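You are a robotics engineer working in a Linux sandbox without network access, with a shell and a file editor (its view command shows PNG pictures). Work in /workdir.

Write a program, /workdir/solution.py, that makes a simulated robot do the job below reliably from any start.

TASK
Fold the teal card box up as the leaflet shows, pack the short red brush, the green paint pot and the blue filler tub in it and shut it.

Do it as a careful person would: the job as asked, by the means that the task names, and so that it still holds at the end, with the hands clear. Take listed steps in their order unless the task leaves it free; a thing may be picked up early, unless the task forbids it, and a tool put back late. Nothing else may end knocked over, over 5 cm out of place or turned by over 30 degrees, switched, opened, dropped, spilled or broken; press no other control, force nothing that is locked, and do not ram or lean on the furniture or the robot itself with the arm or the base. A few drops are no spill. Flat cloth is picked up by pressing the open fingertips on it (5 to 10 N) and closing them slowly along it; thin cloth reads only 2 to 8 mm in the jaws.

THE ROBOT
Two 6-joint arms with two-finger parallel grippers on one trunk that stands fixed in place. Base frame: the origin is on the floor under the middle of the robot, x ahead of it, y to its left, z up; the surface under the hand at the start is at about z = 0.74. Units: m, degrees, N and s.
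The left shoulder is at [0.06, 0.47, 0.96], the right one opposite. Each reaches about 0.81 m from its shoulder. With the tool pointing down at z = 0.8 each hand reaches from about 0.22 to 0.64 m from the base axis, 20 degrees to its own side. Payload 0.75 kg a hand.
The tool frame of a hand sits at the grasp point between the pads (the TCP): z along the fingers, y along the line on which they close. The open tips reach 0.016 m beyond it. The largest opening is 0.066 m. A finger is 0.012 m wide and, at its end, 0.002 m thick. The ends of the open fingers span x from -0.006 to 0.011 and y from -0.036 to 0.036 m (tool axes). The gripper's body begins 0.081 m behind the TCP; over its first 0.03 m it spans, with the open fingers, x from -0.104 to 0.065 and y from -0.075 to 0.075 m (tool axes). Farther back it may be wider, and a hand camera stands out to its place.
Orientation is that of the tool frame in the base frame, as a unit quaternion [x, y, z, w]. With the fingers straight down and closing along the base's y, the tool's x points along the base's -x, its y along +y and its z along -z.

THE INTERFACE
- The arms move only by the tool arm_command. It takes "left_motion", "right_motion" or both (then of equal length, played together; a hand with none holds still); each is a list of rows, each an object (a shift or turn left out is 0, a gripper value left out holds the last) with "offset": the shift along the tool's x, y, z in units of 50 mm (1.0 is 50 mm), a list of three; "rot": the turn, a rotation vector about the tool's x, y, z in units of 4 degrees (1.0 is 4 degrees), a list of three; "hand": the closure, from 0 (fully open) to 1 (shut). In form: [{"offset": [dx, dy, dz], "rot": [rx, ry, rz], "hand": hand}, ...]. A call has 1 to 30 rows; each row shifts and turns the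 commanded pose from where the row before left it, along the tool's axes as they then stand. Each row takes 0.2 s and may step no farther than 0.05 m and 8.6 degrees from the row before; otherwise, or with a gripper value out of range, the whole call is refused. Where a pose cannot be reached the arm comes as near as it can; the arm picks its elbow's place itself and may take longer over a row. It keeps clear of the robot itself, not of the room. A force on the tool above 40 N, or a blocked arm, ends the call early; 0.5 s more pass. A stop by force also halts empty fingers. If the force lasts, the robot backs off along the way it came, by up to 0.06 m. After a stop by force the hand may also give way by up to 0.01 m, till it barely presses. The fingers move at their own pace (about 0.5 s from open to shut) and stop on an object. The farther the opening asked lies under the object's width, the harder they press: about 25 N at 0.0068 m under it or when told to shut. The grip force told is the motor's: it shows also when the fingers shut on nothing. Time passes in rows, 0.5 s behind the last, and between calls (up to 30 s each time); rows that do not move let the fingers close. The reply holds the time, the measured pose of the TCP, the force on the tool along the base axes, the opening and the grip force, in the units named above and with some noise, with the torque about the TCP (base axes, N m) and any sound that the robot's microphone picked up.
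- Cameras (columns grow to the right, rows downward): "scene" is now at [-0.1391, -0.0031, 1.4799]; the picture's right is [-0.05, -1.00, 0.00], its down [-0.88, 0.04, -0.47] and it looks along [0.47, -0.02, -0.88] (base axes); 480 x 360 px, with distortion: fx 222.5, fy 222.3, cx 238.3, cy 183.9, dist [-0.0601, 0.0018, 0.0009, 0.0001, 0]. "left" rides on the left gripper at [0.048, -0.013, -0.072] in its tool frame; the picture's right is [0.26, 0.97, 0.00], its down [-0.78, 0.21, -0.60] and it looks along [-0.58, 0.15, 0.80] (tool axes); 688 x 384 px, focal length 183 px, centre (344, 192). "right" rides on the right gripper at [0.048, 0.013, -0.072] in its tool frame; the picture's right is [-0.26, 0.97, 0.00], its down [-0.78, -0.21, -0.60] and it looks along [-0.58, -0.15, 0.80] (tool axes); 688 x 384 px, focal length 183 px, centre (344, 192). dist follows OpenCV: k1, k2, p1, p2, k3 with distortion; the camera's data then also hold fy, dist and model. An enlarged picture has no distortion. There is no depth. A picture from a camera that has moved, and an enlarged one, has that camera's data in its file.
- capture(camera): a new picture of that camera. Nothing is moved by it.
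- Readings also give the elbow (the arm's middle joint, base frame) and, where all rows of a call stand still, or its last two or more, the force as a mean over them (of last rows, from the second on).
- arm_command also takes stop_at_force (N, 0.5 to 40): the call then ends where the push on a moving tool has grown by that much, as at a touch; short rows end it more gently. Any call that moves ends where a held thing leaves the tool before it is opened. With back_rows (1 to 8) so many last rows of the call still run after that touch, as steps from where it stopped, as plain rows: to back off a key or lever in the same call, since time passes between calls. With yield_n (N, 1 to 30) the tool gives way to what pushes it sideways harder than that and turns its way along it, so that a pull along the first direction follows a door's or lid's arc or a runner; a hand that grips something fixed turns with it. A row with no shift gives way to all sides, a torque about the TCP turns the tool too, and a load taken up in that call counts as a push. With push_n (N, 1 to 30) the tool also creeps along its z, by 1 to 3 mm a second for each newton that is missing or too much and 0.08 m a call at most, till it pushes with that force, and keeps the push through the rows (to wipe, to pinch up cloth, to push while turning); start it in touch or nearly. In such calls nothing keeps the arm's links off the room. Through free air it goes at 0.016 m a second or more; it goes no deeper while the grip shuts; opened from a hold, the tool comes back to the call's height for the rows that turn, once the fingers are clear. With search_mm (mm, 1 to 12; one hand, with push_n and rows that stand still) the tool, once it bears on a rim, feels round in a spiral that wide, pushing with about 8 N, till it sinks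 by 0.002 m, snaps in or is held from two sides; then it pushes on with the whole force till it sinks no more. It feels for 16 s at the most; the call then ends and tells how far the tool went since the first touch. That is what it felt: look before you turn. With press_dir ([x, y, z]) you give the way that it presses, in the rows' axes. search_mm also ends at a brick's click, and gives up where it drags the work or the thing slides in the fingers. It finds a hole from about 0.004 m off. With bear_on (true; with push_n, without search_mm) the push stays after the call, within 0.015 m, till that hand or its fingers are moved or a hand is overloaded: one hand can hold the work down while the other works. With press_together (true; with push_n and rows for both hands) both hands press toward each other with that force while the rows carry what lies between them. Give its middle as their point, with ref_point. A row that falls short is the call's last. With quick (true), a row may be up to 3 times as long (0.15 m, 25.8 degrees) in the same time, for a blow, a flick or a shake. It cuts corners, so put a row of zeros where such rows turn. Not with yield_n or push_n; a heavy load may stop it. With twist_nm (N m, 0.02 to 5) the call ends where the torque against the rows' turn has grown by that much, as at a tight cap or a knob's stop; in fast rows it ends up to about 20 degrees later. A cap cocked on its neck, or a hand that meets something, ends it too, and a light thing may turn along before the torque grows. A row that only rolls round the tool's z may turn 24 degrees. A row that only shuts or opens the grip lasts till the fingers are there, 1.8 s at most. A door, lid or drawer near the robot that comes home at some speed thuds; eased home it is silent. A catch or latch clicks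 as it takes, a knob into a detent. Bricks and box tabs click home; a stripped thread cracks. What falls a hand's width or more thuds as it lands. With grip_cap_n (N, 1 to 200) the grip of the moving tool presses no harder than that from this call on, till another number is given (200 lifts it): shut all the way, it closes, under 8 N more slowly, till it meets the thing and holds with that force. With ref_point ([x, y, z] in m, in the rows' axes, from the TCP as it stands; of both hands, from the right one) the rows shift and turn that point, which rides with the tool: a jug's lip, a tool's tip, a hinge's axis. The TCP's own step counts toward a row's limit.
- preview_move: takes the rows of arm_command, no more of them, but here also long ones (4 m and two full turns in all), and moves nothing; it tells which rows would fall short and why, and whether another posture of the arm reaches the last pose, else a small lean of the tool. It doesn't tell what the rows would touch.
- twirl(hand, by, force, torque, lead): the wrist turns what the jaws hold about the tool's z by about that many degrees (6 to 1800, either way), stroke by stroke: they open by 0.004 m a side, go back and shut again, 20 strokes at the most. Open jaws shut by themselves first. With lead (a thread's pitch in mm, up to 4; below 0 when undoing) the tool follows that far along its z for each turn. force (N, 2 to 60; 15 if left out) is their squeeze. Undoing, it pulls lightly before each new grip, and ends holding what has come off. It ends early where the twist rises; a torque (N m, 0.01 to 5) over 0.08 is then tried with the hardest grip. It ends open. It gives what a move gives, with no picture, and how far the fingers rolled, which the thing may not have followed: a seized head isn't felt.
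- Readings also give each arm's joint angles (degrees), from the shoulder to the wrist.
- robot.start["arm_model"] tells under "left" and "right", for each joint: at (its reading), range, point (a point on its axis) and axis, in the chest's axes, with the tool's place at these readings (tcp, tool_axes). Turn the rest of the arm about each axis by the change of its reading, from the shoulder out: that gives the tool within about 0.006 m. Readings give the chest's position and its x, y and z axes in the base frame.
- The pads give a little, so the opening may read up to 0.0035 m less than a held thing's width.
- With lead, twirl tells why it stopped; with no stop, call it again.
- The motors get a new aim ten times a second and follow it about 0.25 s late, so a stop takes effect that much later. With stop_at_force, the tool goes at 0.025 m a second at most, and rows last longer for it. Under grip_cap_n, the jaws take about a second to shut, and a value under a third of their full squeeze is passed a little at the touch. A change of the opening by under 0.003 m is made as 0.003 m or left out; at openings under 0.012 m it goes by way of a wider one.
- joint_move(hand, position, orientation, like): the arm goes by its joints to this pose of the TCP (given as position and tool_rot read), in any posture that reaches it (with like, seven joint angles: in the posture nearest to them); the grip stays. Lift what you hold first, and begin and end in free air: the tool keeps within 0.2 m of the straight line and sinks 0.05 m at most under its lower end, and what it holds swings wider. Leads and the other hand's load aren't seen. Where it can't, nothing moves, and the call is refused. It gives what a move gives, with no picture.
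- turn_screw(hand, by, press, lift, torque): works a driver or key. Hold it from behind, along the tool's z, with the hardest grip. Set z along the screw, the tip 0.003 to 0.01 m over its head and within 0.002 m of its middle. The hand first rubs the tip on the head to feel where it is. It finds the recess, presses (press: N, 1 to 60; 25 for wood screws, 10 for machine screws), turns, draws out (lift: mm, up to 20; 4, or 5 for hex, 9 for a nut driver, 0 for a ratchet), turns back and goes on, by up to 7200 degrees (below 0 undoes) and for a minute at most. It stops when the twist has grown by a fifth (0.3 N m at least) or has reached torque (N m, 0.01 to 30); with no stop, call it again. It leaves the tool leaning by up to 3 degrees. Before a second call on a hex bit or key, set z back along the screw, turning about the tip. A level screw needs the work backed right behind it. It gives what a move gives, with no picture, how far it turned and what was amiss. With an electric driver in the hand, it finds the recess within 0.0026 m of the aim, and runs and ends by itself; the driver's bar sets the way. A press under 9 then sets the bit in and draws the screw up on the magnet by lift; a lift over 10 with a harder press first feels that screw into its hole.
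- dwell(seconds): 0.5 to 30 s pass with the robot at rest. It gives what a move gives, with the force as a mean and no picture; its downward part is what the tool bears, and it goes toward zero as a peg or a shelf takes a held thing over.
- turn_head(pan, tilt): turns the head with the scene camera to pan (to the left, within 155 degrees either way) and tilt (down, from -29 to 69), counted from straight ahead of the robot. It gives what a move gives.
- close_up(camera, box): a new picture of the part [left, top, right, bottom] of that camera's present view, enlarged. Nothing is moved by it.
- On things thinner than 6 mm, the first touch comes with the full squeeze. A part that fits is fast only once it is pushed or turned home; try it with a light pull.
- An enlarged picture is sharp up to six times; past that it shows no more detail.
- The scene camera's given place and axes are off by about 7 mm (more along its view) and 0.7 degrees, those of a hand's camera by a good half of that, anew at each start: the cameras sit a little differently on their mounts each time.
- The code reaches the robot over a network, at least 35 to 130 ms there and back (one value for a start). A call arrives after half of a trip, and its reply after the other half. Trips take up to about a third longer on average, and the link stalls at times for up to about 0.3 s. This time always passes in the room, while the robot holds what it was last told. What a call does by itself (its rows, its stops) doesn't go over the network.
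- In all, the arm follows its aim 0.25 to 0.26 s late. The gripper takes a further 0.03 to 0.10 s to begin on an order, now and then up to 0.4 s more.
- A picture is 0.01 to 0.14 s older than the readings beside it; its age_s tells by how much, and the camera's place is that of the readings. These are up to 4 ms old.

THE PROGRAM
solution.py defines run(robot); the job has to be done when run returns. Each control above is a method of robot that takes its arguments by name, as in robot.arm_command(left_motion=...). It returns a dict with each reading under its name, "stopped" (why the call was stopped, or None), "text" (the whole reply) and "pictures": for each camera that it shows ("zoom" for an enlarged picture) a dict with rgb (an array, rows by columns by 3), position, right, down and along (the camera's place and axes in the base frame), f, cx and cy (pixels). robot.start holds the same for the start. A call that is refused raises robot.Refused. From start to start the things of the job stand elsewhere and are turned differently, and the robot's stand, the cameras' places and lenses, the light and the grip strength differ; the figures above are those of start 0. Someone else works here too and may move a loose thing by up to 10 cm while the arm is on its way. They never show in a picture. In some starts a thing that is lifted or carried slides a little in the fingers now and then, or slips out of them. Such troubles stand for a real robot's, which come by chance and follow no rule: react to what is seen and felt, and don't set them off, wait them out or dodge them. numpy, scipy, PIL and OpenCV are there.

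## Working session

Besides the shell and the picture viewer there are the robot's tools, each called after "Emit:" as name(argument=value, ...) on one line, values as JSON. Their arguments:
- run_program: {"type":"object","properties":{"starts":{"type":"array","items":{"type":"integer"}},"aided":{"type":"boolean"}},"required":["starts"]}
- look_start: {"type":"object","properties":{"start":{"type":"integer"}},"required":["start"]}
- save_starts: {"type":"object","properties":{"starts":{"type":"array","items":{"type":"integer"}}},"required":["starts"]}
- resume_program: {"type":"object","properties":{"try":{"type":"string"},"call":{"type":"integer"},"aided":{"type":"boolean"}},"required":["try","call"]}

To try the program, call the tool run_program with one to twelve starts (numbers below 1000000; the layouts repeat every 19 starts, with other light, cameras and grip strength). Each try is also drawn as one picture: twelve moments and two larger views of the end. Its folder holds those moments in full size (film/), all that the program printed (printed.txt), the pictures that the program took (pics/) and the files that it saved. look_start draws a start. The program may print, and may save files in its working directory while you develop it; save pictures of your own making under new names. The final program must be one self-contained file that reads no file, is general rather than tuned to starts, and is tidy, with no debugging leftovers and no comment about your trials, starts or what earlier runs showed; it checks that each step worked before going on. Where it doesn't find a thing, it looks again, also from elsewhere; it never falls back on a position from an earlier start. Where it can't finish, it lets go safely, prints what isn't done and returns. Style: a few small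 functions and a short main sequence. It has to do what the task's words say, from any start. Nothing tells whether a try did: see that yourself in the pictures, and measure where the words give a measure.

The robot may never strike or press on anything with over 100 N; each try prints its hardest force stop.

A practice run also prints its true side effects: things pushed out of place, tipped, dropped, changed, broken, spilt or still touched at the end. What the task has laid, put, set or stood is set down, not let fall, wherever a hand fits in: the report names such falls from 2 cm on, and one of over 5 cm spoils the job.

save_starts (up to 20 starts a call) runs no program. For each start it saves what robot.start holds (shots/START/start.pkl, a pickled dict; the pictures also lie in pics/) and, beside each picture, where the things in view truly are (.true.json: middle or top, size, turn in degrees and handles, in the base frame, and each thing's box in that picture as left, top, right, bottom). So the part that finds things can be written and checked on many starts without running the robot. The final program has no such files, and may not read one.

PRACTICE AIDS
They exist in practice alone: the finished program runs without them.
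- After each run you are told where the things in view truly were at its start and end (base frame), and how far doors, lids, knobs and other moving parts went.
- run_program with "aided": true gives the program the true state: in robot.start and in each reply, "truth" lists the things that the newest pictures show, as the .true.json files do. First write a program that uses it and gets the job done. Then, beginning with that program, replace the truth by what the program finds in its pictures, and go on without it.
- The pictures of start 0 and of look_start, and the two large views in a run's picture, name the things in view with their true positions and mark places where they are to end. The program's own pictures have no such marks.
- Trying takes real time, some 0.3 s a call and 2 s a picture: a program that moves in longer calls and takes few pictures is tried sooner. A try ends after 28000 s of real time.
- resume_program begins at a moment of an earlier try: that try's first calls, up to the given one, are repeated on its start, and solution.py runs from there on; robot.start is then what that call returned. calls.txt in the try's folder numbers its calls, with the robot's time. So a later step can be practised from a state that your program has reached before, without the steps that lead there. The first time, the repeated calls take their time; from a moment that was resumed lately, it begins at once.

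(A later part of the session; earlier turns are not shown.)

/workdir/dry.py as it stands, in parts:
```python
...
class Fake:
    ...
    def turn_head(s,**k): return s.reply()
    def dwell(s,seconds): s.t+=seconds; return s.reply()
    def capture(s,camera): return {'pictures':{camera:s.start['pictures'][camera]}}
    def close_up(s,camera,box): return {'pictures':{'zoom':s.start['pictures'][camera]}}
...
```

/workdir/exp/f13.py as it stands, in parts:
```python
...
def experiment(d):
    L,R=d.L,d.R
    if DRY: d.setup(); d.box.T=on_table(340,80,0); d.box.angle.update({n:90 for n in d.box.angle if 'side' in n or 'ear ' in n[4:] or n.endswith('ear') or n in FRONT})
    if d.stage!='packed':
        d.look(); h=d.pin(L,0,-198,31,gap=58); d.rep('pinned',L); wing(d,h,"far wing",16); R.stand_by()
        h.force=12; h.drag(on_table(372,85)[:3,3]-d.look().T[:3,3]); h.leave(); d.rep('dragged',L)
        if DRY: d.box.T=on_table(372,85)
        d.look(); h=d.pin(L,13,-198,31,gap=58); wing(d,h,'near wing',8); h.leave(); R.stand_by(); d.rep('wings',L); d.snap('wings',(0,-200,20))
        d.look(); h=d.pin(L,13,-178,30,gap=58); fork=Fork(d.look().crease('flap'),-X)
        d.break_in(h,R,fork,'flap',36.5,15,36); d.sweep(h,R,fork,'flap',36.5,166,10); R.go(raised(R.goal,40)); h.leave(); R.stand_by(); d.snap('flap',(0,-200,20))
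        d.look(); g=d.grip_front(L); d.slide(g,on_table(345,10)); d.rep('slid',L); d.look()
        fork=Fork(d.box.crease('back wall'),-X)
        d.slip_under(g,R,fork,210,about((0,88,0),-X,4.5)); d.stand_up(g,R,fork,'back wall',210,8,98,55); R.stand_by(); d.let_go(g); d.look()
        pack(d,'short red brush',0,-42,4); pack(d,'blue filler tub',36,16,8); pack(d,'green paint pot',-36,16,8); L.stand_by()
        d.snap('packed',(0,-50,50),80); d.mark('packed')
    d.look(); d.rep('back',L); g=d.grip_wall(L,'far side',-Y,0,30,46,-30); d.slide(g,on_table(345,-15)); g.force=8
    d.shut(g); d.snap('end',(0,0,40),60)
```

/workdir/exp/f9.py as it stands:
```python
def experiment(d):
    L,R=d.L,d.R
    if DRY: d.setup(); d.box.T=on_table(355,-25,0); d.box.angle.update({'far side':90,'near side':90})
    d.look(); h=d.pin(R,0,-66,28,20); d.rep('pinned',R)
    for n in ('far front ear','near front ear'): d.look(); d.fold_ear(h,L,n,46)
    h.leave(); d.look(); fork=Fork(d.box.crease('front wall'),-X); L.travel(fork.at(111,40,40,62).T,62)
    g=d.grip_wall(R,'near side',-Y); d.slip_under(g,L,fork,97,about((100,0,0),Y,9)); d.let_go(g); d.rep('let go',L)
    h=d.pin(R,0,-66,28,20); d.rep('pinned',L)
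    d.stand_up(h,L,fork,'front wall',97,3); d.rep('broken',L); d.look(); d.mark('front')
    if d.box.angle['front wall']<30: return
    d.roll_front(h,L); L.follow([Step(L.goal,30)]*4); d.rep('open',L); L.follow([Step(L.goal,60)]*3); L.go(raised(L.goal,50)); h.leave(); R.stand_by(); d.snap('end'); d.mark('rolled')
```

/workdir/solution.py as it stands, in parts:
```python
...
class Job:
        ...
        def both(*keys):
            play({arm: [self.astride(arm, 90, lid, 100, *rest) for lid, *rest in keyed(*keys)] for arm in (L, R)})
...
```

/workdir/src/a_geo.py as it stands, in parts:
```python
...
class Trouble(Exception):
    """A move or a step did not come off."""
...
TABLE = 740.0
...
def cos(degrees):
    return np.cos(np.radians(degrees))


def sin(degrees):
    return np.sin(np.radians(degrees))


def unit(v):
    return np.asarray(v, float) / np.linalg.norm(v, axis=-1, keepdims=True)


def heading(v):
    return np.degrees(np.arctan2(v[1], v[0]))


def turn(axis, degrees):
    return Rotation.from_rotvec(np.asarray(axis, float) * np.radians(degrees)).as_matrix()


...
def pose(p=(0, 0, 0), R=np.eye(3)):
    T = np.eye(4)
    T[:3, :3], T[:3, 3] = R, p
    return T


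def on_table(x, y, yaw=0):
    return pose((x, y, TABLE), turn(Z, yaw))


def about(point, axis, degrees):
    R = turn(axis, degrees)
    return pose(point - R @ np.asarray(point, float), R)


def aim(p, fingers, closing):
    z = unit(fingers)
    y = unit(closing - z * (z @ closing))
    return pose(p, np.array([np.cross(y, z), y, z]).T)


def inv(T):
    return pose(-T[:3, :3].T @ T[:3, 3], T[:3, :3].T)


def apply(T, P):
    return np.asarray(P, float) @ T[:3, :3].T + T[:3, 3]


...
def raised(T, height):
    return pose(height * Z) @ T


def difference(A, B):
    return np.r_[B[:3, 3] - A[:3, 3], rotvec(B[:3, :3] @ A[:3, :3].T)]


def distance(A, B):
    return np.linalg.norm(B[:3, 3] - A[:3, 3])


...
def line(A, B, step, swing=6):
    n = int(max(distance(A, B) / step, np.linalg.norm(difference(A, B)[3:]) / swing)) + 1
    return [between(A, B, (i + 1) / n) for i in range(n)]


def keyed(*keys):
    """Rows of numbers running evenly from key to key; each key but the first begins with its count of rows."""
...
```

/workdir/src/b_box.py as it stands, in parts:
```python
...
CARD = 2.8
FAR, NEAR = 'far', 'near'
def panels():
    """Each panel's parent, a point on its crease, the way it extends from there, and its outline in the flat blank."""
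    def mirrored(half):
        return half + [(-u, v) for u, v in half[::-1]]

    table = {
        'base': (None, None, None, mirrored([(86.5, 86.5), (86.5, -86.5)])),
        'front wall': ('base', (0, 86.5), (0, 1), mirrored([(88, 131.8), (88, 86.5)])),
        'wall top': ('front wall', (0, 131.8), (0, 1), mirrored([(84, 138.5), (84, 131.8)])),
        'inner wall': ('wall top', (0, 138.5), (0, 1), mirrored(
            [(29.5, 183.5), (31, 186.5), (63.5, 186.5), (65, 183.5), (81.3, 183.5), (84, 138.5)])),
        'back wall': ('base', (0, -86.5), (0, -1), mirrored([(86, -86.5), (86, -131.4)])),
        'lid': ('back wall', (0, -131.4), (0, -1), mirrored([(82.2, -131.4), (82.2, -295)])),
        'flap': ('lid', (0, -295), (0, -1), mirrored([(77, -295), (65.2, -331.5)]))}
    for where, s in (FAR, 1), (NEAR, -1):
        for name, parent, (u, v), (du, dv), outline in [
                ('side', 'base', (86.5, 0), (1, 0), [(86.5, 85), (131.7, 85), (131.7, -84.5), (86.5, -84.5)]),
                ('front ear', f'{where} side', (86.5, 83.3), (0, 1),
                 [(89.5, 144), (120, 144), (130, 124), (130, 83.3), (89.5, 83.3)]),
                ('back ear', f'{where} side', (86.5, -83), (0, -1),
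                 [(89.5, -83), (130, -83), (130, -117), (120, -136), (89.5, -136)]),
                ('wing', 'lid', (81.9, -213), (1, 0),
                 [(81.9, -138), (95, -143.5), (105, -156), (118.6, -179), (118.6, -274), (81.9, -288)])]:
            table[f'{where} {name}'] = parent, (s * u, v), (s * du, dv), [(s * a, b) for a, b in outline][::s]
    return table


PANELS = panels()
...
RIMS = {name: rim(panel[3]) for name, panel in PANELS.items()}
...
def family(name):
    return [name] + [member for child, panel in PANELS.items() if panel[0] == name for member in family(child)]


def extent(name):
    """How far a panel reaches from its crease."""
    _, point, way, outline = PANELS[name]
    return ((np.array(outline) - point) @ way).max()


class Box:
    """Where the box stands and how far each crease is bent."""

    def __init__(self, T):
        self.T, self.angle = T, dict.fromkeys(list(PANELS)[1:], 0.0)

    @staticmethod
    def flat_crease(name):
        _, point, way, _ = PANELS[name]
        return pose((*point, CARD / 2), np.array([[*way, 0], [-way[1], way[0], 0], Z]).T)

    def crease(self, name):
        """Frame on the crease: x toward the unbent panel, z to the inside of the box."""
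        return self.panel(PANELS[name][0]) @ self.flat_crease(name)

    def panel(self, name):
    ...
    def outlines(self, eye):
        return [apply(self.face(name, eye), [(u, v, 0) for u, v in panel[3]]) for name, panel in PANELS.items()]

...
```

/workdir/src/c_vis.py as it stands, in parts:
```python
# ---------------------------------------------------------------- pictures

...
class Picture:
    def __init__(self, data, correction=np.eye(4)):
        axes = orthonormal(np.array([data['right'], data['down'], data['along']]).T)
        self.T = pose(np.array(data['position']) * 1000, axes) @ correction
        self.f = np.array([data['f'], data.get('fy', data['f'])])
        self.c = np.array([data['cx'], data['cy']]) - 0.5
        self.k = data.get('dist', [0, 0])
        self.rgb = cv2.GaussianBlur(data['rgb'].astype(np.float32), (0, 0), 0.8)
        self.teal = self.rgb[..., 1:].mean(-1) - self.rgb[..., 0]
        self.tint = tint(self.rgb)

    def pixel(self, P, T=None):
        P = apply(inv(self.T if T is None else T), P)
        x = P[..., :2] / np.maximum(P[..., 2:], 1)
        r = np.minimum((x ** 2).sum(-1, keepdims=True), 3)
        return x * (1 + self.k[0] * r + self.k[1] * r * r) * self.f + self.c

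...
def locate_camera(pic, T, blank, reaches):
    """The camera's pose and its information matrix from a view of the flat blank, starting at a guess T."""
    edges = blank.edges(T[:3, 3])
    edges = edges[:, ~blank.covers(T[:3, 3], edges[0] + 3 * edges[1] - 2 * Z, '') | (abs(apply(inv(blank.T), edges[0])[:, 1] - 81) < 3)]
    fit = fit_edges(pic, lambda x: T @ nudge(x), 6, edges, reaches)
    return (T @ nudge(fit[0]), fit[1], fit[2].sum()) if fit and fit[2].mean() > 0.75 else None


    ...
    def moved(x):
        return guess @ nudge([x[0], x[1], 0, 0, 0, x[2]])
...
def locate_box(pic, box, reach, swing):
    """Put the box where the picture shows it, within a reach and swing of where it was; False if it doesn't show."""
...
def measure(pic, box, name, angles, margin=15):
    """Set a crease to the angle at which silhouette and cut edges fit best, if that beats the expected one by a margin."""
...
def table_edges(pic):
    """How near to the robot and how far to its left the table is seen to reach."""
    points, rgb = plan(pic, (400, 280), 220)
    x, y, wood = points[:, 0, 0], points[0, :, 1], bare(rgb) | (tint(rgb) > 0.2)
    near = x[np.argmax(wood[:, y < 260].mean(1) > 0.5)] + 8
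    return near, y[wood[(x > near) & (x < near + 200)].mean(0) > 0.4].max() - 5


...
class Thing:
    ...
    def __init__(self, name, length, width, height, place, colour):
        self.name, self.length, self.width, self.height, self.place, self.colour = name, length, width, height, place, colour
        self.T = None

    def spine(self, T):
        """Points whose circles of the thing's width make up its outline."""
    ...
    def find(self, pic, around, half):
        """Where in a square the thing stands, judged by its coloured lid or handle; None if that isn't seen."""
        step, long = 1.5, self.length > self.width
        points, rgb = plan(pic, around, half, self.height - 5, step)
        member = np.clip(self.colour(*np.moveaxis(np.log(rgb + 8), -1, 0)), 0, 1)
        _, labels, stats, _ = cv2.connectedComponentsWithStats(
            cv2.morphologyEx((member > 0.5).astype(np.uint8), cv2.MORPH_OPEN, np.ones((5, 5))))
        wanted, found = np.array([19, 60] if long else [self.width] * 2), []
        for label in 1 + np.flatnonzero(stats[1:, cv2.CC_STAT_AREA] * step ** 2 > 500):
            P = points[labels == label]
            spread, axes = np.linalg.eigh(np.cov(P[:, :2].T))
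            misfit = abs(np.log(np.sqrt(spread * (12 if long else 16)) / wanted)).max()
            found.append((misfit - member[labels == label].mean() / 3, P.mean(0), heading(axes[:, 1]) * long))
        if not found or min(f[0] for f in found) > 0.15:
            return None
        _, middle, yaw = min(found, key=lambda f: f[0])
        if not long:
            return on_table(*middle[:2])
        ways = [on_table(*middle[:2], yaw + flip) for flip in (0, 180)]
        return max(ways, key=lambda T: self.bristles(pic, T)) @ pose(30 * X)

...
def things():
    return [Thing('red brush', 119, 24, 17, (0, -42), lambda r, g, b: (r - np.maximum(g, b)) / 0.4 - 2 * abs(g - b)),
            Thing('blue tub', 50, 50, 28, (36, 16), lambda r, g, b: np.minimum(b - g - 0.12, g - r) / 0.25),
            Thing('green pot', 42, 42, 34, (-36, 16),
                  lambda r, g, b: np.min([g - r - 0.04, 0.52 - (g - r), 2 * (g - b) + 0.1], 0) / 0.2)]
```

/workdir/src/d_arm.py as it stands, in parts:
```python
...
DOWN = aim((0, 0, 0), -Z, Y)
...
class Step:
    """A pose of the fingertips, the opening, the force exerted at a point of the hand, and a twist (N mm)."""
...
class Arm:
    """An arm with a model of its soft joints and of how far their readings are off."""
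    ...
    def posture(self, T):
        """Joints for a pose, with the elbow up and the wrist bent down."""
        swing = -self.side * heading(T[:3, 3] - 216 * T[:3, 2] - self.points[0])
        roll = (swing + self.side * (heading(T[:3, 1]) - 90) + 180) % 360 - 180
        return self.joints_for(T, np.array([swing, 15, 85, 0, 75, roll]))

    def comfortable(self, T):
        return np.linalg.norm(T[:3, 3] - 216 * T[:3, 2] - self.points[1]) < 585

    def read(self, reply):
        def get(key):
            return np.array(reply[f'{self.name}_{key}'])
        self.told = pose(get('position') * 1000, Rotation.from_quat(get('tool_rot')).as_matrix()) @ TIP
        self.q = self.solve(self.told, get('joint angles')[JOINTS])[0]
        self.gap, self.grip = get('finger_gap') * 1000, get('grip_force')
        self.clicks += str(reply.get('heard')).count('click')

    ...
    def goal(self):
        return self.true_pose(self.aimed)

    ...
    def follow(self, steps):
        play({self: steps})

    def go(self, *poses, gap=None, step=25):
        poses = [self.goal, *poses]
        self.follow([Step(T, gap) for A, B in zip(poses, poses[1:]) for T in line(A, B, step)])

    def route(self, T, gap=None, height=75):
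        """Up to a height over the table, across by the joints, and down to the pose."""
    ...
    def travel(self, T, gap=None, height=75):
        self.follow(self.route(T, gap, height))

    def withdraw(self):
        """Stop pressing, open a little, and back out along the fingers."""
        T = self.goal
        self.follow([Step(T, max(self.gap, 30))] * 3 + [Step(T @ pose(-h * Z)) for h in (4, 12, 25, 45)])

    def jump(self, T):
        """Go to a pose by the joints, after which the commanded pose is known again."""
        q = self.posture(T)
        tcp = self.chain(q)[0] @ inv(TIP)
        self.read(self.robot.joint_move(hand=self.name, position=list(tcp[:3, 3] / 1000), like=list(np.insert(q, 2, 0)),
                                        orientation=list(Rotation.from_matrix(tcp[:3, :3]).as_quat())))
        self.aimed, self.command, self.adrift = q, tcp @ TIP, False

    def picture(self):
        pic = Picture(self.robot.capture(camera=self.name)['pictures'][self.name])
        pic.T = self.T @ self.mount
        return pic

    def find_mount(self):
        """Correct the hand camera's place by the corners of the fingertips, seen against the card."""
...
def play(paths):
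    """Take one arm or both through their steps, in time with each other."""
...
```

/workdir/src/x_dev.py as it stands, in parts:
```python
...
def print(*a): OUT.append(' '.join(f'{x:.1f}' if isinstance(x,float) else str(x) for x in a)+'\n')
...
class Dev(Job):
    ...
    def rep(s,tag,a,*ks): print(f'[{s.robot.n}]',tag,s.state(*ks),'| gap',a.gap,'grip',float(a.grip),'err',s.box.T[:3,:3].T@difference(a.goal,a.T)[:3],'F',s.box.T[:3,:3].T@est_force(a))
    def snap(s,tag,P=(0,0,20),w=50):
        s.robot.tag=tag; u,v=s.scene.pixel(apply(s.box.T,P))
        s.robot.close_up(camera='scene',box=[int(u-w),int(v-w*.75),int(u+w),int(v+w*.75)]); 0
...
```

```bash
cd /workdir && cp -r src old/src_044pre && cat > src/e_look.py <<'E'
# ---------------------------------------------------------------- the workplace

class Workplace:
    """The two arms, and what the cameras have shown of the table, the box and the things."""

    def __init__(self, robot):
        self.robot, self.L, self.R = robot, Arm(robot, 'left'), Arm(robot, 'right')
        self.box, self.things, self.correction = Box(on_table(400, -100)), things(), np.eye(4)
        self.wide = self.near = self.left = None

    def clear_hands(self):
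        rest = {arm: pose((300, arm.side * 420, TABLE + 190)) @ DOWN for arm in (self.L, self.R)}
        away = [arm for arm in rest if distance(arm.goal, rest[arm]) > 30]
        for arm in away:
            if arm.goal[2, 3] < TABLE + 45:
                arm.withdraw()
        if away:
            play({arm: arm.route(rest[arm], height=120) for arm in away})
        for arm in rest:
            if arm.adrift:
                arm.jump(rest[arm])

    def ensure(self, what, act, done, tries=5):
        """Do a step, take the hands away and check it; try again if it didn't come off."""
        for _ in range(tries):
            try:
                act()
            except (Trouble, self.robot.Refused) as trouble:
                print(f'{what}: {trouble}')
            self.clear_hands()
            if done():
                return
        raise Trouble(what)

    def view(self, points, margin):
        """An enlarged picture of the part of the scene that holds the points."""
        p = self.wide.pixel(points)
        middle, half = (p.max(0) + p.min(0)) / 2, max((np.ptp(p, axis=0) + 2 * margin) / [8, 6]) * np.array([4, 3])
        corners = np.clip([middle - half, middle + half], 0, self.wide.teal.shape[::-1])
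        reply = self.robot.close_up(camera='scene', box=[int(c) for c in corners.ravel()])
        return Picture(reply['pictures']['zoom'], self.correction)

    def survey(self):
        for pan, tilt in (0, 58), (-25, 58), (25, 58), (0, 42):
            self.robot.turn_head(pan=pan, tilt=tilt)
            self.wide = Picture(self.robot.capture(camera='scene')['pictures']['scene'], self.correction)
            if locate_box(self.wide, self.box, 300, 180):
                return
        raise Trouble('finding the box')

    def look(self, reach=120):
        """See where the box is now, within a reach of where it should be."""
        for margin in 12, 40, 12:
            before, pic = self.box.T, self.view(np.vstack(self.box.outlines(self.wide.T[:3, 3])), margin)
            if locate_box(pic, self.box, reach, reach // 4) and distance(before, self.box.T) < 40:
                self.seen(before)  #dev
                return pic
        raise Trouble('seeing the box')

    def inspect(self, *names):
        """Find the box with the hands clear and measure some creases; returns the first one's angle."""
        try:
            pic = self.look()
        except Trouble:
            self.survey()
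            pic = self.look()
        for name in names:
            measure(pic, self.box, name, range(-51 if 'ear' in name.split() else 0, 130, 3))
        locate_box(pic, self.box, 12, 3)
        for name in names:
            measure(pic, self.box, name, self.box.angle[name] + np.arange(-6, 7), 0)
        self.measured(names)  #dev
        return self.box.angle[names[0]]

    def find(self, *wanted):
        """Look for things with the head's camera and, if need be, with the left hand's from several places."""
        pic = self.view([(self.near + x, y, TABLE) for x in (0, 400) for y in (-130, self.left)], 8)
        for thing in wanted:
            T = thing.find(pic, (self.near + 100, 170), 300)
            for y in 300, 150, 0:
                if T is None:
                    self.L.travel(pose((self.near + 80, y, TABLE + 200)) @ DOWN, 66, height=200)
                    T = thing.find(self.L.picture(), (self.near + 100, 170), 300)
            self.clear_hands()
            if T is None:
                raise Trouble(f'finding the {thing.name}')
            thing.T = T
            self.found(thing)  #dev

    def get_bearings(self):
        """Find the box and the table's edges, and level the head's camera by the flat blank."""
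        self.clear_hands()
        self.survey()
        pic = self.look()
        fit = locate_camera(pic, pic.T, self.box, (5, 3, 2, 2))
        if fit:
            self.correction = inv(pic.T) @ fit[0]
            self.wide.T = self.wide.T @ self.correction
        self.near, self.left = table_edges(self.wide)
        print('correction', difference(np.eye(4), self.correction), 'edges', self.near, self.left)  #dev

    def calibrate(self, views):
        """Hold each hand over the flat blank in several postures."""
        for arm in self.R, self.L:
            for u, v, z, lean, nod, yaw in views:
                T = pose(apply(self.box.T, (u, arm.side * v, z)), turn((-arm.side * lean, -nod, 0), 1) @ turn(Z, yaw)) @ DOWN
                while not arm.comfortable(T):
                    T = pose(10 * unit(arm.points[1] - T[:3, 3]) * [1, 1, 0]) @ T
                arm.travel(T, 66)
                self.look()
                if not arm.mount_found:
                    arm.find_mount()
                arm.calibrate(self.box)
            print(arm.name, 'error', arm.error)  #dev
            self.clear_hands()


E
cat > src/f_ops.py <<'E'
# ---------------------------------------------------------------- hand movements

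class Fork:
    """Poses of an open hand astride a crease, given by one fingertip in the crease's frame."""

    def __init__(self, box, name, camera, along=0, tilt=0, finger=1):
        self.box, self.name, self.along, self.tilt, self.finger = box, name, along, tilt, finger
        self.outer = np.sign(self.frame[:3, 1] @ camera)

    @property
    def frame(self):
        return self.box.crease(self.name) @ pose(self.along * Y)

    def at(self, x, z, lean, gap, fx=0, fz=0):
        tip = np.array([0, self.finger * self.outer * gap / 2, 0])
        floor = (2 + (gap + 2) * (self.finger < 0)) * sin(lean) + 5 * sin(self.tilt) - 0.4
        hand = pose((x, 0, max(z, floor)), turn(Y, lean) @ turn(X, -self.outer * self.tilt)) @ aim(0, -Z, self.outer * X)
        return Step(self.frame @ hand @ pose(-tip), gap, self.frame[:3, :3] @ (fx, 0, fz), tip)

    def on_edge(self, length, angle, lean, gap, inward=0, along=0, overlap=0):
        """The fingertip at the edge of a panel bent by an angle, or past the edge by an overlap."""
        R = turn(-Y, angle)
        x, _, z = R @ (length, 0, -CARD / 2) - turn(-Y, max(angle, 90 - lean)) @ X * overlap
        fx, _, fz = R @ (-inward, 0, along)
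        return self.at(x, z, lean, gap, fx, fz)

    def angle_of(self, arm):
        x, _, z = apply(inv(self.frame) @ arm.T, (0, self.finger * self.outer * arm.gap / 2, 0))
        return heading((x, z)) + np.degrees(CARD / 2 / np.hypot(x, z))


class Holder:
    """A hand that keeps the box on the table."""

    def __init__(self, arm, T, force):
        self.arm, self.T, self.force = arm, T, force

    def step(self, share=1):
        return Step(self.T, None, -share * self.force * Z)

    def against(self, arm, steps):
        """Hold against the other hand's sideways push while it takes its steps."""
        def counter(step):
            push = -0.7 * step.force * [1, 1, 0]
            lever = (apply(step.T, step.at) - self.T[:3, 3]) * [1, 1, 0]
            return Step(self.T, None, push - self.force * Z, twist=np.cross(lever, push))
        play({arm: steps, self.arm: [counter(step) for step in steps]})


class Hands(Workplace):
    """The movements that the job is made of."""

    def hover(self, arm, T, gap):
        """Come over a pose given in the box's frame, and see that the box hasn't been moved meanwhile."""
        before = self.box.T
        arm.travel(before @ raised(T, 62 - T[2, 3]), gap)
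        self.look()
        if distance(before, self.box.T) > 15:
            raise Trouble('the box has been moved')
        return self.box.T @ T

    def pin(self, arm, u, v, tilt, force=22, gap=58):
        """Press the box down with two fingertips."""
        T = self.hover(arm, aim((u, v, CARD + 5 * sin(tilt)), (0, -arm.side * sin(tilt), -cos(tilt)), arm.side * X), gap)
        holder, above = Holder(arm, T, force), raised(T, 15)
        arm.follow([Step(P) for P in line(arm.goal, above, 15) + line(above, T, 5)]
                   + [holder.step(share) for share in np.linspace(0, 1, 5)])
        self.rep('pinned', arm, '-')  #dev
        return holder

    def haul(self, holders, to):
        """Drag the flat blank along by the fingertips that pin it."""
        paths = {}
        for holder in holders:
            poses = [P @ inv(self.box.T) @ holder.T for P in line(self.box.T, to, 10, 2)]
            pull = 0.45 * holder.force * unit(poses[-1][:3, 3] - holder.T[:3, 3])
            holder.T = poses[-1]
            paths[holder.arm] = [Step(T, None, pull - holder.force * Z) for T in poses + poses[-1:] * 2] + [holder.step()] * 2
        play(paths)
        self.box.T = to
        self.look()
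        self.rep('hauled', holders[-1].arm, '-')  #dev

    def fetch(self, to):
        """Drag the flat blank within reach of the left hand, and turn it onto a station with both."""
        right = self.pin(self.R, 30, -150, 20, 12, 50)
        x, y = self.box.T[:2, 3]
        nearer = on_table(min(x, to[0, 3]) - 8, np.clip(y, to[1, 3] - 60, to[1, 3] + 60), heading(self.box.T[:3, 0]))
        if distance(self.box.T, nearer) > 20:
            self.haul([right], nearer)
        left = self.pin(self.L, 0, 10, 33, 12)
        for _ in range(4):
            if not self.box.is_at(to, 7, 2.5):
                self.haul([right, left], to)

    def grip_wall(self, arm, name, camera, inset=0, radius=26, along=0, tilt=0):
        x, _, z = turn(-Y, self.box.angle[name]) @ (radius, 0, inset)
        T = self.hover(arm, inv(self.box.T) @ Fork(self.box, name, camera, along, tilt).at(x, z, 0, 0).T, 30)
        arm.follow([Step(P) for P in line(arm.goal, T, 10)] + [Step(T, 0)] * 3)
        self.rep('gripped', arm, name)  #dev
        if arm.gap < 1 or arm.gap > 14:
            raise Trouble(f'the {name} is not between the fingers')
        return Holder(arm, T, 8)

    def grip_front(self):
        return self.grip_wall(self.L, 'front wall', -X, 3.3, 20)

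    def slide(self, grip, to):
        """Move the box by the wall that is gripped."""
        T = to @ inv(self.box.T) @ grip.T
        grip.arm.follow([grip.step(0)] + [Step(P) for P in line(grip.T, T, 12, 3)] + [Step(T)] * 2)
        grip.T, self.box.T = T, to

    def break_in(self, holder, arm, fork, push=15, top=36, lean=8, gap=62):
        """Lift a flat panel a little by friction: the fingertip pushes on its edge and carries it up."""
        length = extent(fork.name)
        clear, lift = length + 5, 250 / length
        arm.follow([fork.at(clear, z, lean, gap, 0, -down) for z, down in keyed((20, 0), (4, 4, 0), (1, 0, 1), (2, 0, 3))])
        holder.against(arm, [fork.at(x, 0, lean, gap, -inward, -down) for x, inward, down in
                             keyed((clear, 0, 3), (4, length, 5, 3), (4, length, push, 1))])
        self.rep('touch', arm, fork.name)  #dev
        holder.against(arm, [fork.on_edge(length, angle, lean, gap, push * inward, lift * along) for angle, inward, along in
                             keyed((2, 1, 0.6), (5, 16, 1, 1), (4, top, 0.9, 0.6), (5, top, 0.9, 0.6))])
        self.rep('up', arm, fork.name)  #dev
        holder.against(arm, [fork.on_edge(r, top, lean, gap, push * inward) for r, inward in
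                             keyed((length, 0.5), (2, length + 2, 0), (2, clear / cos(top) + 2, 0))])
        self.box.angle[fork.name] = 8
        self.look(20)
        self.rep('off', arm, fork.name)  #dev

    def sweep(self, holder, arm, fork, top, overlap, lean, hold):
        """Get a fingertip under a panel's edge, fold the panel over, and hold it there while the crease sets."""
        length = extent(fork.name)

        def behind(angle, along):
            return fork.on_edge(length, angle, lean, 24, 0, along, overlap)
        arm.go(fork.at(length + 7, 6, 8, 60).T, gap=60, step=8)
        holder.against(arm, [fork.at(x, 0, 8, 60, -inward, -down) for x, inward, down in
                             keyed((length + 7, 0, 1), (2, length + 6, 0, 2), (4, length - 3, 6, 1))])
        self.rep('under', arm, fork.name)  #dev
        holder.against(arm, [fork.on_edge(length, *key) for key in keyed(
            (12, 8, 60, 7, 2, 6), (4, 30, 8, 60, 4, 4, overlap), (4, 55, 10, 50, 2, 4, overlap),
            (5, 85, 14, 36, 0, 4.5, overlap), (10, top - 4, lean, 24, 0, 6, overlap))])
        self.box.angle[fork.name] = aimed = top - 4
        self.look(20)
        self.rep(f'top {fork.angle_of(arm):.0f}/{top:.0f}', arm, fork.name)  #dev
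        for _ in range(3):
            if abs(top - fork.angle_of(arm)) > 2:
                aimed += np.clip(top - fork.angle_of(arm), -8, 12)
                holder.against(arm, [behind(aimed, 6)] * 2)
                self.rep(f'top {fork.angle_of(arm):.0f}', arm, fork.name)  #dev
        self.robot.dwell(seconds=hold)
        holder.against(arm, [behind(*key) for key in keyed((top, 5), (7, 0.55 * top, 0))])
        arm.go(raised(arm.goal, 40))
        self.box.angle[fork.name] = 0.665 * (top - 11)

    def fold_ear(self, arm, name, radius, top=143):
        """Push an ear round its upright crease with one fingertip, low down so that its wall stays upright."""
        fork = Fork(self.box, PANELS[name][0], arm.side * Y, tilt=15)
        hinge = self.box.crease(name)[:3, 3] * [1, 1, 0] + (TABLE + 11) * Z
        inward, forward = -fork.frame[:3, 0], self.box.crease(name)[:3, 0]
        hand = fork.at(0, 0, 4, 0).T[:3, :3]
        finger = np.array([(a * (5 + 0.3 * s), b * fork.outer * (2 + 0.38 * s), -s)
                           for a in (1, -1) for b in (0, 1) for s in (0, 28)]) @ hand.T

        def behind(angle, gap, clear, force):
            along, normal = forward * cos(angle) + inward * sin(angle), inward * cos(angle) - forward * sin(angle)
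            tip = hinge + min(radius, radius + 0.47 * angle) * along - normal * ((finger @ normal).max() + CARD / 2 + clear)
            at = fork.outer * gap / 2 * Y
            return Step(pose(tip, hand) @ pose(-at), gap, force * normal, at)
        arm.travel(behind(-55, 62, 2, 0).T, 62)
        arm.follow([behind(*key) for key in keyed((-55, 62, 2, 0), (5, -10, 62, 0, 0.5), (6, 40, 44, 0, 1.2),
                                                  (6, 90, 30, 0, 1), (7, top, 24, 0, 1.5))])
        self.rep('top', arm, name, PANELS[name][0])  #dev
        self.robot.dwell(seconds=7)
        arm.follow([behind(*key) for key in keyed((top, 24, 0, 1), (7, 75, 24, 3, 0))])
        arm.go(raised(arm.goal, 45))
        self.box.angle[name] = 0.665 * (top - 11)

    def slip_under(self, grip, arm, fork, length, tipping):
        """Tip the box by the wall that is gripped, and put a fingertip under the edge that rises."""
        level, steps = self.box.T, [fork.at(x, 3, 40, 62) for x in np.linspace(length + 14, length - 8, 6)]
        arm.travel(steps[0].T, 62)
        self.slide(grip, level @ tipping)
        self.rep('tipped', grip.arm, fork.name)  #dev
        arm.follow(steps)
        self.slide(grip, level)
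        self.rep('under', arm, fork.name)  #dev

    def stand_up(self, holder, arm, fork, length, hold, top, rest):
        """Raise a wall by the far edge of the panels that hang on it, pushing lightly so that they stay straight."""
        rows, lift = int(length / 25) + 2, 250 / length
        holder.against(arm, [fork.on_edge(length, angle, lean, 62, *more) for angle, lean, *more in keyed(
            (700 / length, 40, 1, 0.5 * lift, 12), (rows, 25, 40, 0.7 * lift, lift, 12),
            (rows, 50, 40, 0, 0.7 * lift, 12), (rows + 3, top, 25, 0, lift, 24))])
        self.rep('stand', arm, fork.name)  #dev
        self.robot.dwell(seconds=hold)
        holder.against(arm, [fork.on_edge(length, angle, 25, 62, 0, along, overlap) for angle, along, overlap in
                             keyed((top, lift, 24), (rows, rest, 0, 10), (3, rest, 0, -12), (2, rest + 4, 0, -25))])
        self.box.angle[fork.name] = 42

    def roll_over(self, holder, arm):
        """Stand the front wall up and roll its inner wall over the ears, one finger leading and one backing the wall."""
        fork, start = Fork(self.box, 'front wall', -X, finger=-1), self.box.angle['front wall']

        def behind(r, angle, gap, force):
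            R = turn(-Y, angle)
            (x, _, z), (fx, _, fz) = R @ (r, 0, -CARD / 2 - 2), R @ Z * force
            return fork.at(x, z, 20, gap, fx, fz)

        def rolled(bend, lean, force):
            R = turn(-Y, 90 + bend)
            x, _, z = 45.3 * Z + turn(-Y, min(bend / 2, 70)) @ Z * 6.7 + R @ (36, 0, -CARD / 2 - 2 * max(cos(bend), 0))
            gap = (2 - x) / cos(lean) if bend >= 90 else 60 - bend * 0.2
            fx, _, fz = R @ Z * force
            return fork.at(x, z, lean, gap, fx * (bend < 90), fz)

        def closing(x, z, lean, down):
            return fork.at(x, z, lean, (1.6 - x) * cos(lean) - (47 - z) * sin(lean), 0, -down)

        def squeezing(lean, down):
            step = closing(-7, 6, lean, down)
            step.gap = 0
            return step
        arm.travel(fork.at(97 * cos(start) + 16, 97 * sin(start) - 9, 20, 30).T, 30, height=120)
        holder.against(arm, [behind(*key) for key in keyed((92, start - 4, 30, 0), (4, 88, start + 13, 40, 0.5), (7, 88, 90, 60, 2.5))])
        self.rep('upright', arm, *FRONT)  #dev
        holder.against(arm, [rolled(*key) for key in keyed((0, 20, 4), (7, 45, 20, 6), (7, 90, 20, 5), (7, 135, 6, 5))[1:]])
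        self.rep('roll 135', arm, *FRONT)  #dev
        holder.against(arm, [closing(*key) for key in keyed((-35, 17, 6, 5), (5, -29, 6, -11, 6), (2, -27, 6, -11, 6))[1:]])
        self.rep('low', arm, *FRONT)  #dev
        holder.against(arm, [closing(*key) for key in keyed((-27, 6, -11, 6), (4, -17, 6, -7, 4), (4, -7, 6, 2, 4))[1:]]
                       + [squeezing(2, 4)] * 3)
        self.rep('squeezed', arm, *FRONT)  #dev
        for lean, down in (-12, 12), (-16, 14), (-20, 16), (-20, 20):
            if arm.clicks < 2:
                arm.follow([squeezing(*key) for key in keyed((4, 4), (4, 4, down), (8, lean, down), (4, 0, 8))])
                self.rep(f'rocked {lean}', arm, *FRONT)  #dev
        self.box.angle.update({'front wall': 90, 'wall top': 80, 'inner wall': 100})

    def astride(self, arm, wall, lid, reach, u, down=0, squeeze=0):
        """One fingertip on the lid, u from its middle, and the other lower down beside the wing on that side."""
        out, tilt = -arm.side, (-4 if arm.side > 0 else np.interp(wall + lid, (90, 155), (50, 38)))
        top = self.box.T @ pose((0, -86.5, CARD / 2), turn(X, 180 - wall)) @ pose(45 * Y, turn(X, -lid))
        slant, lean = turn(X, wall + lid + tilt - 180), turn(Y, out * 22)
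        R = lean @ slant if arm.side > 0 else slant @ lean
        hand = pose((out * u, reach, CARD / 2 + 5 * abs(slant[1, 2])), R) @ aim(0, -Z, X) @ pose(out * 33 * Y)
        return Step(top @ hand, 66, top[:3, :3] @ (-out * squeeze, 0, -down), out * 33 * Y * np.sign(squeeze - 0.1))

    def press_lid(self, arms, *keys):
        """Take hands astride the lid through keys of its angle, their u, their push and their squeeze."""
        play({arm: [self.astride(arm, 90, lid, 100, *more) for lid, *more in keyed(*keys)] for arm in arms})
        self.box.angle.update({'back wall': 90, 'lid': keyed(*keys)[-1][0]})
        self.rep(f'lid {keys[-1]}', arms[-1], *LID)  #dev

    def swing_lid(self, holder):
        """Stand the back wall up by the lid, and bring the lid forward until its wings are just over the sides."""
        R, wall, lid = self.R, self.box.angle['back wall'] - 12, min(self.box.angle['lid'], 34)
        steps = [self.astride(R, *key) for key in keyed(
            (wall, lid, 190, 52, 0), (3, wall, lid, 150, 52, 0), (5, max(60, wall), lid, 145, 52, 0.5),
            (6, 90, lid, 130, 52, 1.5), (7, 90, 34, 100, 52, 2.5))]
        R.travel(steps[0].T, 66, height=150)
        holder.against(R, steps)
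        holder.arm.withdraw()
        self.box.angle.update({'back wall': 90, 'lid': 35})
        self.rep('swung', R, *LID)  #dev

    def tuck_wings(self):
        """Squeeze the wings together with both hands, and lower the lid until they are between the sides."""
        L, R = self.L, self.R
        L.go(pose((0, 90, 20)) @ L.goal)
        self.look(20)
        ready = self.astride(L, 90, 31, 100, 54).T
        L.travel(pose((0, 160, 60)) @ ready, 66, height=200)
        L.go(pose((0, -5, 60)) @ ready, ready)
        self.press_lid((L, R), (34, 53, 1, 0), (2, 35, 44, 1, 0), (8, 38, 18, 1, 11), (1, 38, 18, 1, 11))
        span = (apply(R.T, 33 * Y) - apply(L.T, -33 * Y)) @ self.box.T[:3, 0]
        print('span', span)  #dev
        if span > 163:
            raise Trouble('the wings have not gone in')
        self.box.angle.update({'far wing': 112, 'near wing': 112})
        self.look(30)
        self.press_lid((L, R), (38, 18, 1, 11), (6, 62, 18, 2, 9), (1, 62, 18, 2, 9), (4, 64, 36, 2, 0))
        L.go(pose((-10, 0, 70)) @ L.goal, pose((-10, 160, 90)) @ L.goal)
        self.box.angle.update({'far wing': 88, 'near wing': 88})
        pic = self.look(40)
        for wing in 'far wing', 'near wing':
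            measure(pic, self.box, wing, range(0, 76, 5), 400)
            if self.box.angle[wing] < 80:
                raise Trouble(f'the {wing} is outside')

    def tuck_flap(self):
        """Push the flap back with the left fingertips while the right hand presses the lid home."""
        def prongs(v, z, push=0):
            return Step(self.box.T @ aim((0, v, z), (0, -sin(40), -cos(40)), -X), 50, -push * self.box.T[:3, 1])
        L, R = self.L, self.R
        L.travel(prongs(135, 62).T, 50, height=110)
        self.press_lid([R], (self.box.angle['lid'], 36, 2), (3, 73, 36, 3))
        self.look(30)
        L.follow([prongs(*key) for key in keyed((125, 60, 0), (3, 92, 59, 0), (4, 78.5, 59, 1.5))])
        self.rep('prongs', L, *LID)  #dev
        self.snap('prongs', (0, 50, 50), 40)  #dev
        self.press_lid([R], (73, 36, 3), (4, 80, 36, 4))
        L.follow([prongs(*key) for key in keyed((78.5, 59), (2, 92, 63), (3, 140, 75))])
        self.press_lid([R], (80, 36, 4), (4, 90, 36, 4))
        self.robot.dwell(seconds=8)
        self.press_lid([R], (90, 36, 4), (3, 90, 38, 0), (4, 82, 42, 0))
        R.go(pose((0, -60, 60)) @ R.goal)
        self.box.angle.update({'lid': 91, 'flap': 90})

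    def grasp(self, thing, farthest):
        """A thing's pose, turned as the left hand best takes it, and how far that hand leans to keep its wrist near."""
        walls = apply(self.box.T, RIMS['lid'][:, :3] + (0, 213, 0))[:, :2]
        near = [(other.spine(other.T), other.width / 2) for other in self.things if other is not thing] + [(walls, 0)]

        def cost(choice):
            T, nod = choice
            fingers = apply(T, [(0, 36, 0), (0, -36, 0)])[:, None, :2]
            room = min(np.linalg.norm(fingers - points, axis=-1).min() - radius for points, radius in near)
            return 1000 * (not self.L.comfortable(T @ thing.hold(nod))) - min(room, 22) + abs(heading(T[:3, 0])) / 20 + nod / 3
        yaws = [(heading(thing.T[:3, 0]) + 110) % 180 - 110] if thing.long else range(-100, 61, 20)
        nods = np.interp(max(thing.T[0, 3], farthest), (380, 480), (0, 20)), 28, 36
        return min([(on_table(*thing.T[:2, 3], yaw), nod) for yaw in yaws for nod in nods], key=cost)

    def reach_for(self, thing, farthest):
        """Bring the open left hand over a thing, following it if it has been moved."""
        for _ in range(4):
            T, nod = self.grasp(thing, farthest)
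            self.L.travel(raised(T @ thing.hold(nod), 50), 66)
            seen = thing.find(self.L.picture(), T[:2, 3], 170)
            print('hand sees', thing.name, None if seen is None else difference(thing.T, seen)[[0, 1, 5]], 'yaw', heading(T[:3, 0]), 'nod', nod)  #dev
            if seen is None:
                return T, nod
            swung, thing.T = (heading(seen[:3, 0]) - heading(T[:3, 0]) + 90) % 180 - 90, seen
            if distance(T, seen) < 15 and abs(swung * thing.long) < 15:
                return pose(seen[:3, 3], turn(Z, swung * thing.long) @ T[:3, :3]), nod
        raise Trouble(f'the {thing.name} does not stay put')

    def carry(self, thing, T, nod, to, height):
        """Pick a thing up, take it along at a height and set it down; to() tells where."""
        def holding():
            return thing.width - 8 < L.gap < thing.width + 3
        L, hold = self.L, thing.hold(nod)
        L.posture(to() @ hold)
        L.go(raised(T @ hold, 45), T @ hold, step=12)
        L.follow([Step(T @ hold, 0)] * 4)
        self.rep('grip', L, '-')  #dev
        try:
            if holding():
                L.go(raised(T @ hold, height), raised(to() @ hold, height), step=20)
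                self.look()
                L.go(raised(to() @ hold, height))
        finally:
            if holding():
                spot = raised(L.goal, (to() @ hold)[2, 3] - L.goal[2, 3])
                L.follow([Step(P) for P in line(L.goal, raised(spot, 8), 15) + line(raised(spot, 8), spot, 3)])
            thing.set_down = holding()
            self.rep('down', L, '-')  #dev
            L.follow([Step(L.goal, thing.width + 14)] * 3 + [Step(raised(L.goal, h)) for h in (5, 15, 35, 55)])


FRONT = ('front wall', 'wall top', 'inner wall', 'far front ear', 'near front ear', 'far side', 'near side')  #dev
LID = ('back wall', 'lid', 'flap', 'far wing', 'near wing')  #dev
E
cat > src/g_job.py <<'E'
# ---------------------------------------------------------------- the job

# Where the box stands for a step: the least x, the least distance from the table's near edge, y and yaw.
STATIONS = {'far side': (322, 85, -70, -5), 'near side': (370, 136, -70, -5), 'front': (355, 90, -25, -5),
            'far wing': (340, 85, 85, 0), 'near wing': (372, 124, 85, 0), 'flap': (372, 124, 85, 0),
            'back': (345, 88, 10, 0), 'lid': (345, 88, -15, 0)}

# How a panel is folded up from the table: the left hand's pin, the right hand's fork and sweep, the angle
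# at which the panel is to rest, and the least that will do.
FOLDS = {'far side': ((-15, -5, 33), (-Y, -60, 16), (12, 20, 10), 90, 85),
         'near side': ((25, 55, 33), (-Y, 0, 8), (12, 20, 10), 90, 85),
         'far wing': ((0, -198, 31), (-Y, -50, 16), (10, 14, 4), 62, 45),
         'near wing': ((13, -198, 31), (-Y, 50, 8), (10, 14, 4), 62, 45),
         'flap': ((13, -178, 30), (-X, 0, 0), (10, 20, 10), 86, 72)}

# Postures over the blank in which the hands' cameras are used: u, v, height, lean, nod and yaw.
VIEWS = [(0, 30, 60, 25, 10, 0), (0, 50, 90, 25, 20, -70), (0, 30, 60, 0, 0, 0), (40, 30, 90, 20, 0, 70), (0, 20, 90, 10, -20, 0)]


class Job(Hands):
    def station(self, name):
        least, margin, y, yaw = STATIONS[name]
        return on_table(max(least, self.near + margin), y, yaw)

    def bring(self, name):
        """Move the box to a station, by a wall if it has one."""
        to, upright = self.station(name), [wall for wall in ('front wall', 'near side', 'far side') if self.box.angle[wall] > 80]
        self.look()
        if self.box.is_at(to, 12, 4):
            return
        if not upright:
            self.fetch(to)
        else:
            self.slide(self.grip_front() if upright[0] == 'front wall' else self.grip_wall(self.R, upright[0], -Y), to)
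        self.clear_hands()
        self.look()
        if not self.box.is_at(to, 25, 8):
            raise Trouble('the box has not come along')

    def in_the_way(self, thing, T, margin=0):
        """Whether a thing stands where the box comes to be, or the hand that works at its front."""
        (x, y), radius = thing.spine(T).T, thing.width / 2 + margin
        in_lane = abs(x - self.station('front')[0, 3] - 12) < 30 + radius
        return (y - radius < 196 + 1.3 * thing.height * in_lane).any()

    def parking(self, thing, slot, nod):
        """The free place out of the way that is nearest to a slot."""
        def free(T):
            spine, radius = thing.spine(T), thing.width / 2
            gaps = [(spine[:, None] - other.spine(other.T)) / (radius + other.width / 2 + np.array([8, 26]))
                    for other in self.things if other is not thing]
            return (spine[0, 0] - radius > self.near + 12 and T[1, 3] + radius < self.left - 12
                    and np.linalg.norm(gaps, axis=-1).min() > 1 and not self.in_the_way(thing, T, 6))
        places = [on_table(x, y) for x in np.arange(max(272, 252 + 1.5 * nod), self.near + 260, 6) for y in range(200, 440, 6)]
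        for T in sorted(places, key=lambda T: distance(T, slot)):
            if free(T):
                return T
        raise Trouble(f'there is no room for the {thing.name}')

    def park(self, thing):
        def act():
            slot = on_table(self.station('front')[0, 3] + 12 + 2.55 * thing.place[0], min(self.left - 40, 265))
            T, nod = self.reach_for(thing, slot[0, 3])
            to = self.parking(thing, slot, nod)
            self.carry(thing, T, nod, lambda: to, 42)

        def done():
            self.find(*self.things)
            return not self.in_the_way(thing, thing.T)
        self.ensure(f'putting the {thing.name} aside', act, done)

    def prepare(self, station):
        """Put aside what is in the way, and bring the box to a station."""
        self.find(*self.things)
        for _ in range(6):
            blocking = [thing for thing in self.things if self.in_the_way(thing, thing.T)]
            if blocking:
                self.park(max(blocking, key=lambda thing: thing.T[1, 3]))
        self.bring(station)

    def get_ready(self):
        def again():
            self.prepare('far side')
            self.calibrate(VIEWS[1:])
        self.get_bearings()
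        self.ensure('locating the hands', lambda: self.calibrate(VIEWS[:2]), lambda: self.L.views and self.R.views)
        self.ensure('laying the blank ready', again, lambda: min(len(self.L.views), len(self.R.views)) >= 4)

    def fold(self, name):
        """Fold a panel up from the table."""
        pin, (camera, along, tilt), sweep, wanted, least = FOLDS[name]
        top = wanted / 0.665 + 11

        def act():
            nonlocal top
            self.prepare(name)
            holder, fork = self.pin(self.L, *pin), Fork(self.box, name, camera, along, min(tilt, 8))
            self.R.travel(fork.at(extent(name) + 5, 25, 8, 62).T, 62)
            if self.box.angle[name] < 6:
                self.break_in(holder, self.R, fork)
            elif self.box.angle[name] > wanted - 25:
                top = min(top + (wanted - self.box.angle[name]) / 0.665, 162)
            fork.tilt = tilt
            self.sweep(holder, self.R, fork, top, *sweep)
        self.ensure(f'folding the {name} up', act, lambda: self.inspect(*family(name)) >= least)

    def fold_ears(self, end):
        ears = [f'{where} {end} ear' for where in (FAR, NEAR)]

        def unfolded():
            return [ear for ear in ears if self.box.angle[ear] < 72]

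        def act():
            self.prepare('front')
            if end == 'front':
                self.pin(self.R, 0, -66, 28, 20, 40)
            else:
                self.L.follow([self.grip_front().step()])
            for ear in unfolded():
                self.look(20)
                self.fold_ear(*((self.L, ear, 46) if end == 'front' else (self.R, ear, 40)))

        def done():
            self.inspect(*ears)
            return not unfolded()
        self.ensure(f'folding the {end} ears in', act, done)

    def fold_front(self):
        def lift():
            self.prepare('front')
            fork = Fork(self.box, 'front wall', -X)
            self.L.travel(fork.at(111, 40, 40, 62).T, 62)
            self.slip_under(self.grip_wall(self.R, 'near side', -Y), self.L, fork, 97, about((100, 0, 0), Y, 9))
            self.R.withdraw()
            self.stand_up(self.pin(self.R, 0, -66, 28, 20, 40), self.L, fork, 97, 3, 90, 38)

        def roll():
            self.prepare('front')
            self.roll_over(self.pin(self.R, 0, -66, 28, 20, 40), self.L)
        self.ensure('raising the front wall', lift, lambda: self.inspect('front wall') >= 25)
        self.ensure('rolling the front wall over the ears', roll, lambda: self.inspect('front wall') >= 82, 1)

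    def raise_back(self):
        def act():
            self.prepare('flap')
            grip = self.grip_front()
            self.slide(grip, self.station('back'))
            self.look(20)
            fork = Fork(self.box, 'back wall', -X)
            self.slip_under(grip, self.R, fork, 210, about((0, 88, 0), -X, 4.5))
            self.stand_up(grip, self.R, fork, 210, 8, 98, 55)
        self.ensure('raising the back wall', act, lambda: self.inspect('back wall') >= 30)

    def pack(self, thing):
        def place():
            return self.box.T @ pose((*thing.place, CARD))

        def act():
            self.bring('back')
            self.find(*self.things)
            self.carry(thing, *self.reach_for(thing, 0), place, 51)

        def done():
            self.look()
            self.find(thing)
            return thing.set_down and distance(thing.T, place()) < 14
        thing.set_down = False
        self.ensure(f'packing the {thing.name}', act, done)

    def shut(self):
        def act():
            if self.box.angle['lid'] < 55:
                grip = self.grip_wall(self.L, 'far side', -Y, 0, 30, 46, -30)
                self.slide(grip, self.station('lid'))
                self.swing_lid(grip)
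                self.tuck_wings()
            else:
                self.R.travel(self.astride(self.R, 90, self.box.angle['lid'] - 10, 100, 36).T, 66, height=150)
            self.tuck_flap()

        def done():
            self.robot.dwell(seconds=10)
            self.inspect('lid', 'back wall', 'lid')
            return self.box.angle['back wall'] + self.box.angle['lid'] >= 176
        self.ensure('shutting the lid', act, done, 3)


def work(job):
    job.get_ready()
    job.fold('far side')
    job.fold('near side')
    job.fold_ears('front')
    job.fold_front()
    job.fold_ears('back')
    for name in 'far wing', 'near wing', 'flap':
        job.fold(name)
    job.raise_back()
    for thing in job.things:
        job.pack(thing)
    job.shut()


def run(robot):
    try:
        work(Job(robot))
    except (Trouble, robot.Refused) as trouble:
        print(f'Not done: {trouble}, and all that comes after it.')
E
python3 - <<'E'
s=open('/workdir/src/b_box.py').read()
s=s.replace('''    @staticmethod
    def flat_crease''','''    def is_at(self, T, reach, swing):
        return distance(self.T, T) < reach and abs(difference(self.T, T)[5]) < swing

    @staticmethod
    def flat_crease''')
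open('/workdir/src/b_box.py','w').write(s)
s=open('/workdir/src/c_vis.py').read()
s=s.replace('''        self.T = None

    def spine''','''        self.long, self.T, self.set_down = length > width, None, False

    def hold(self, nod):
        """The pose of the fingertips that hold it, in its own frame."""
        return pose((12 if self.long else 16) * Z, turn(-Y, nod)) @ DOWN @ pose(8 * Z)

    def spine''')
s=s.replace("step, long = 1.5, self.length > self.width","step, long = 1.5, self.long")
open('/workdir/src/c_vis.py','w').write(s)
E
```

```text
(no output)
```

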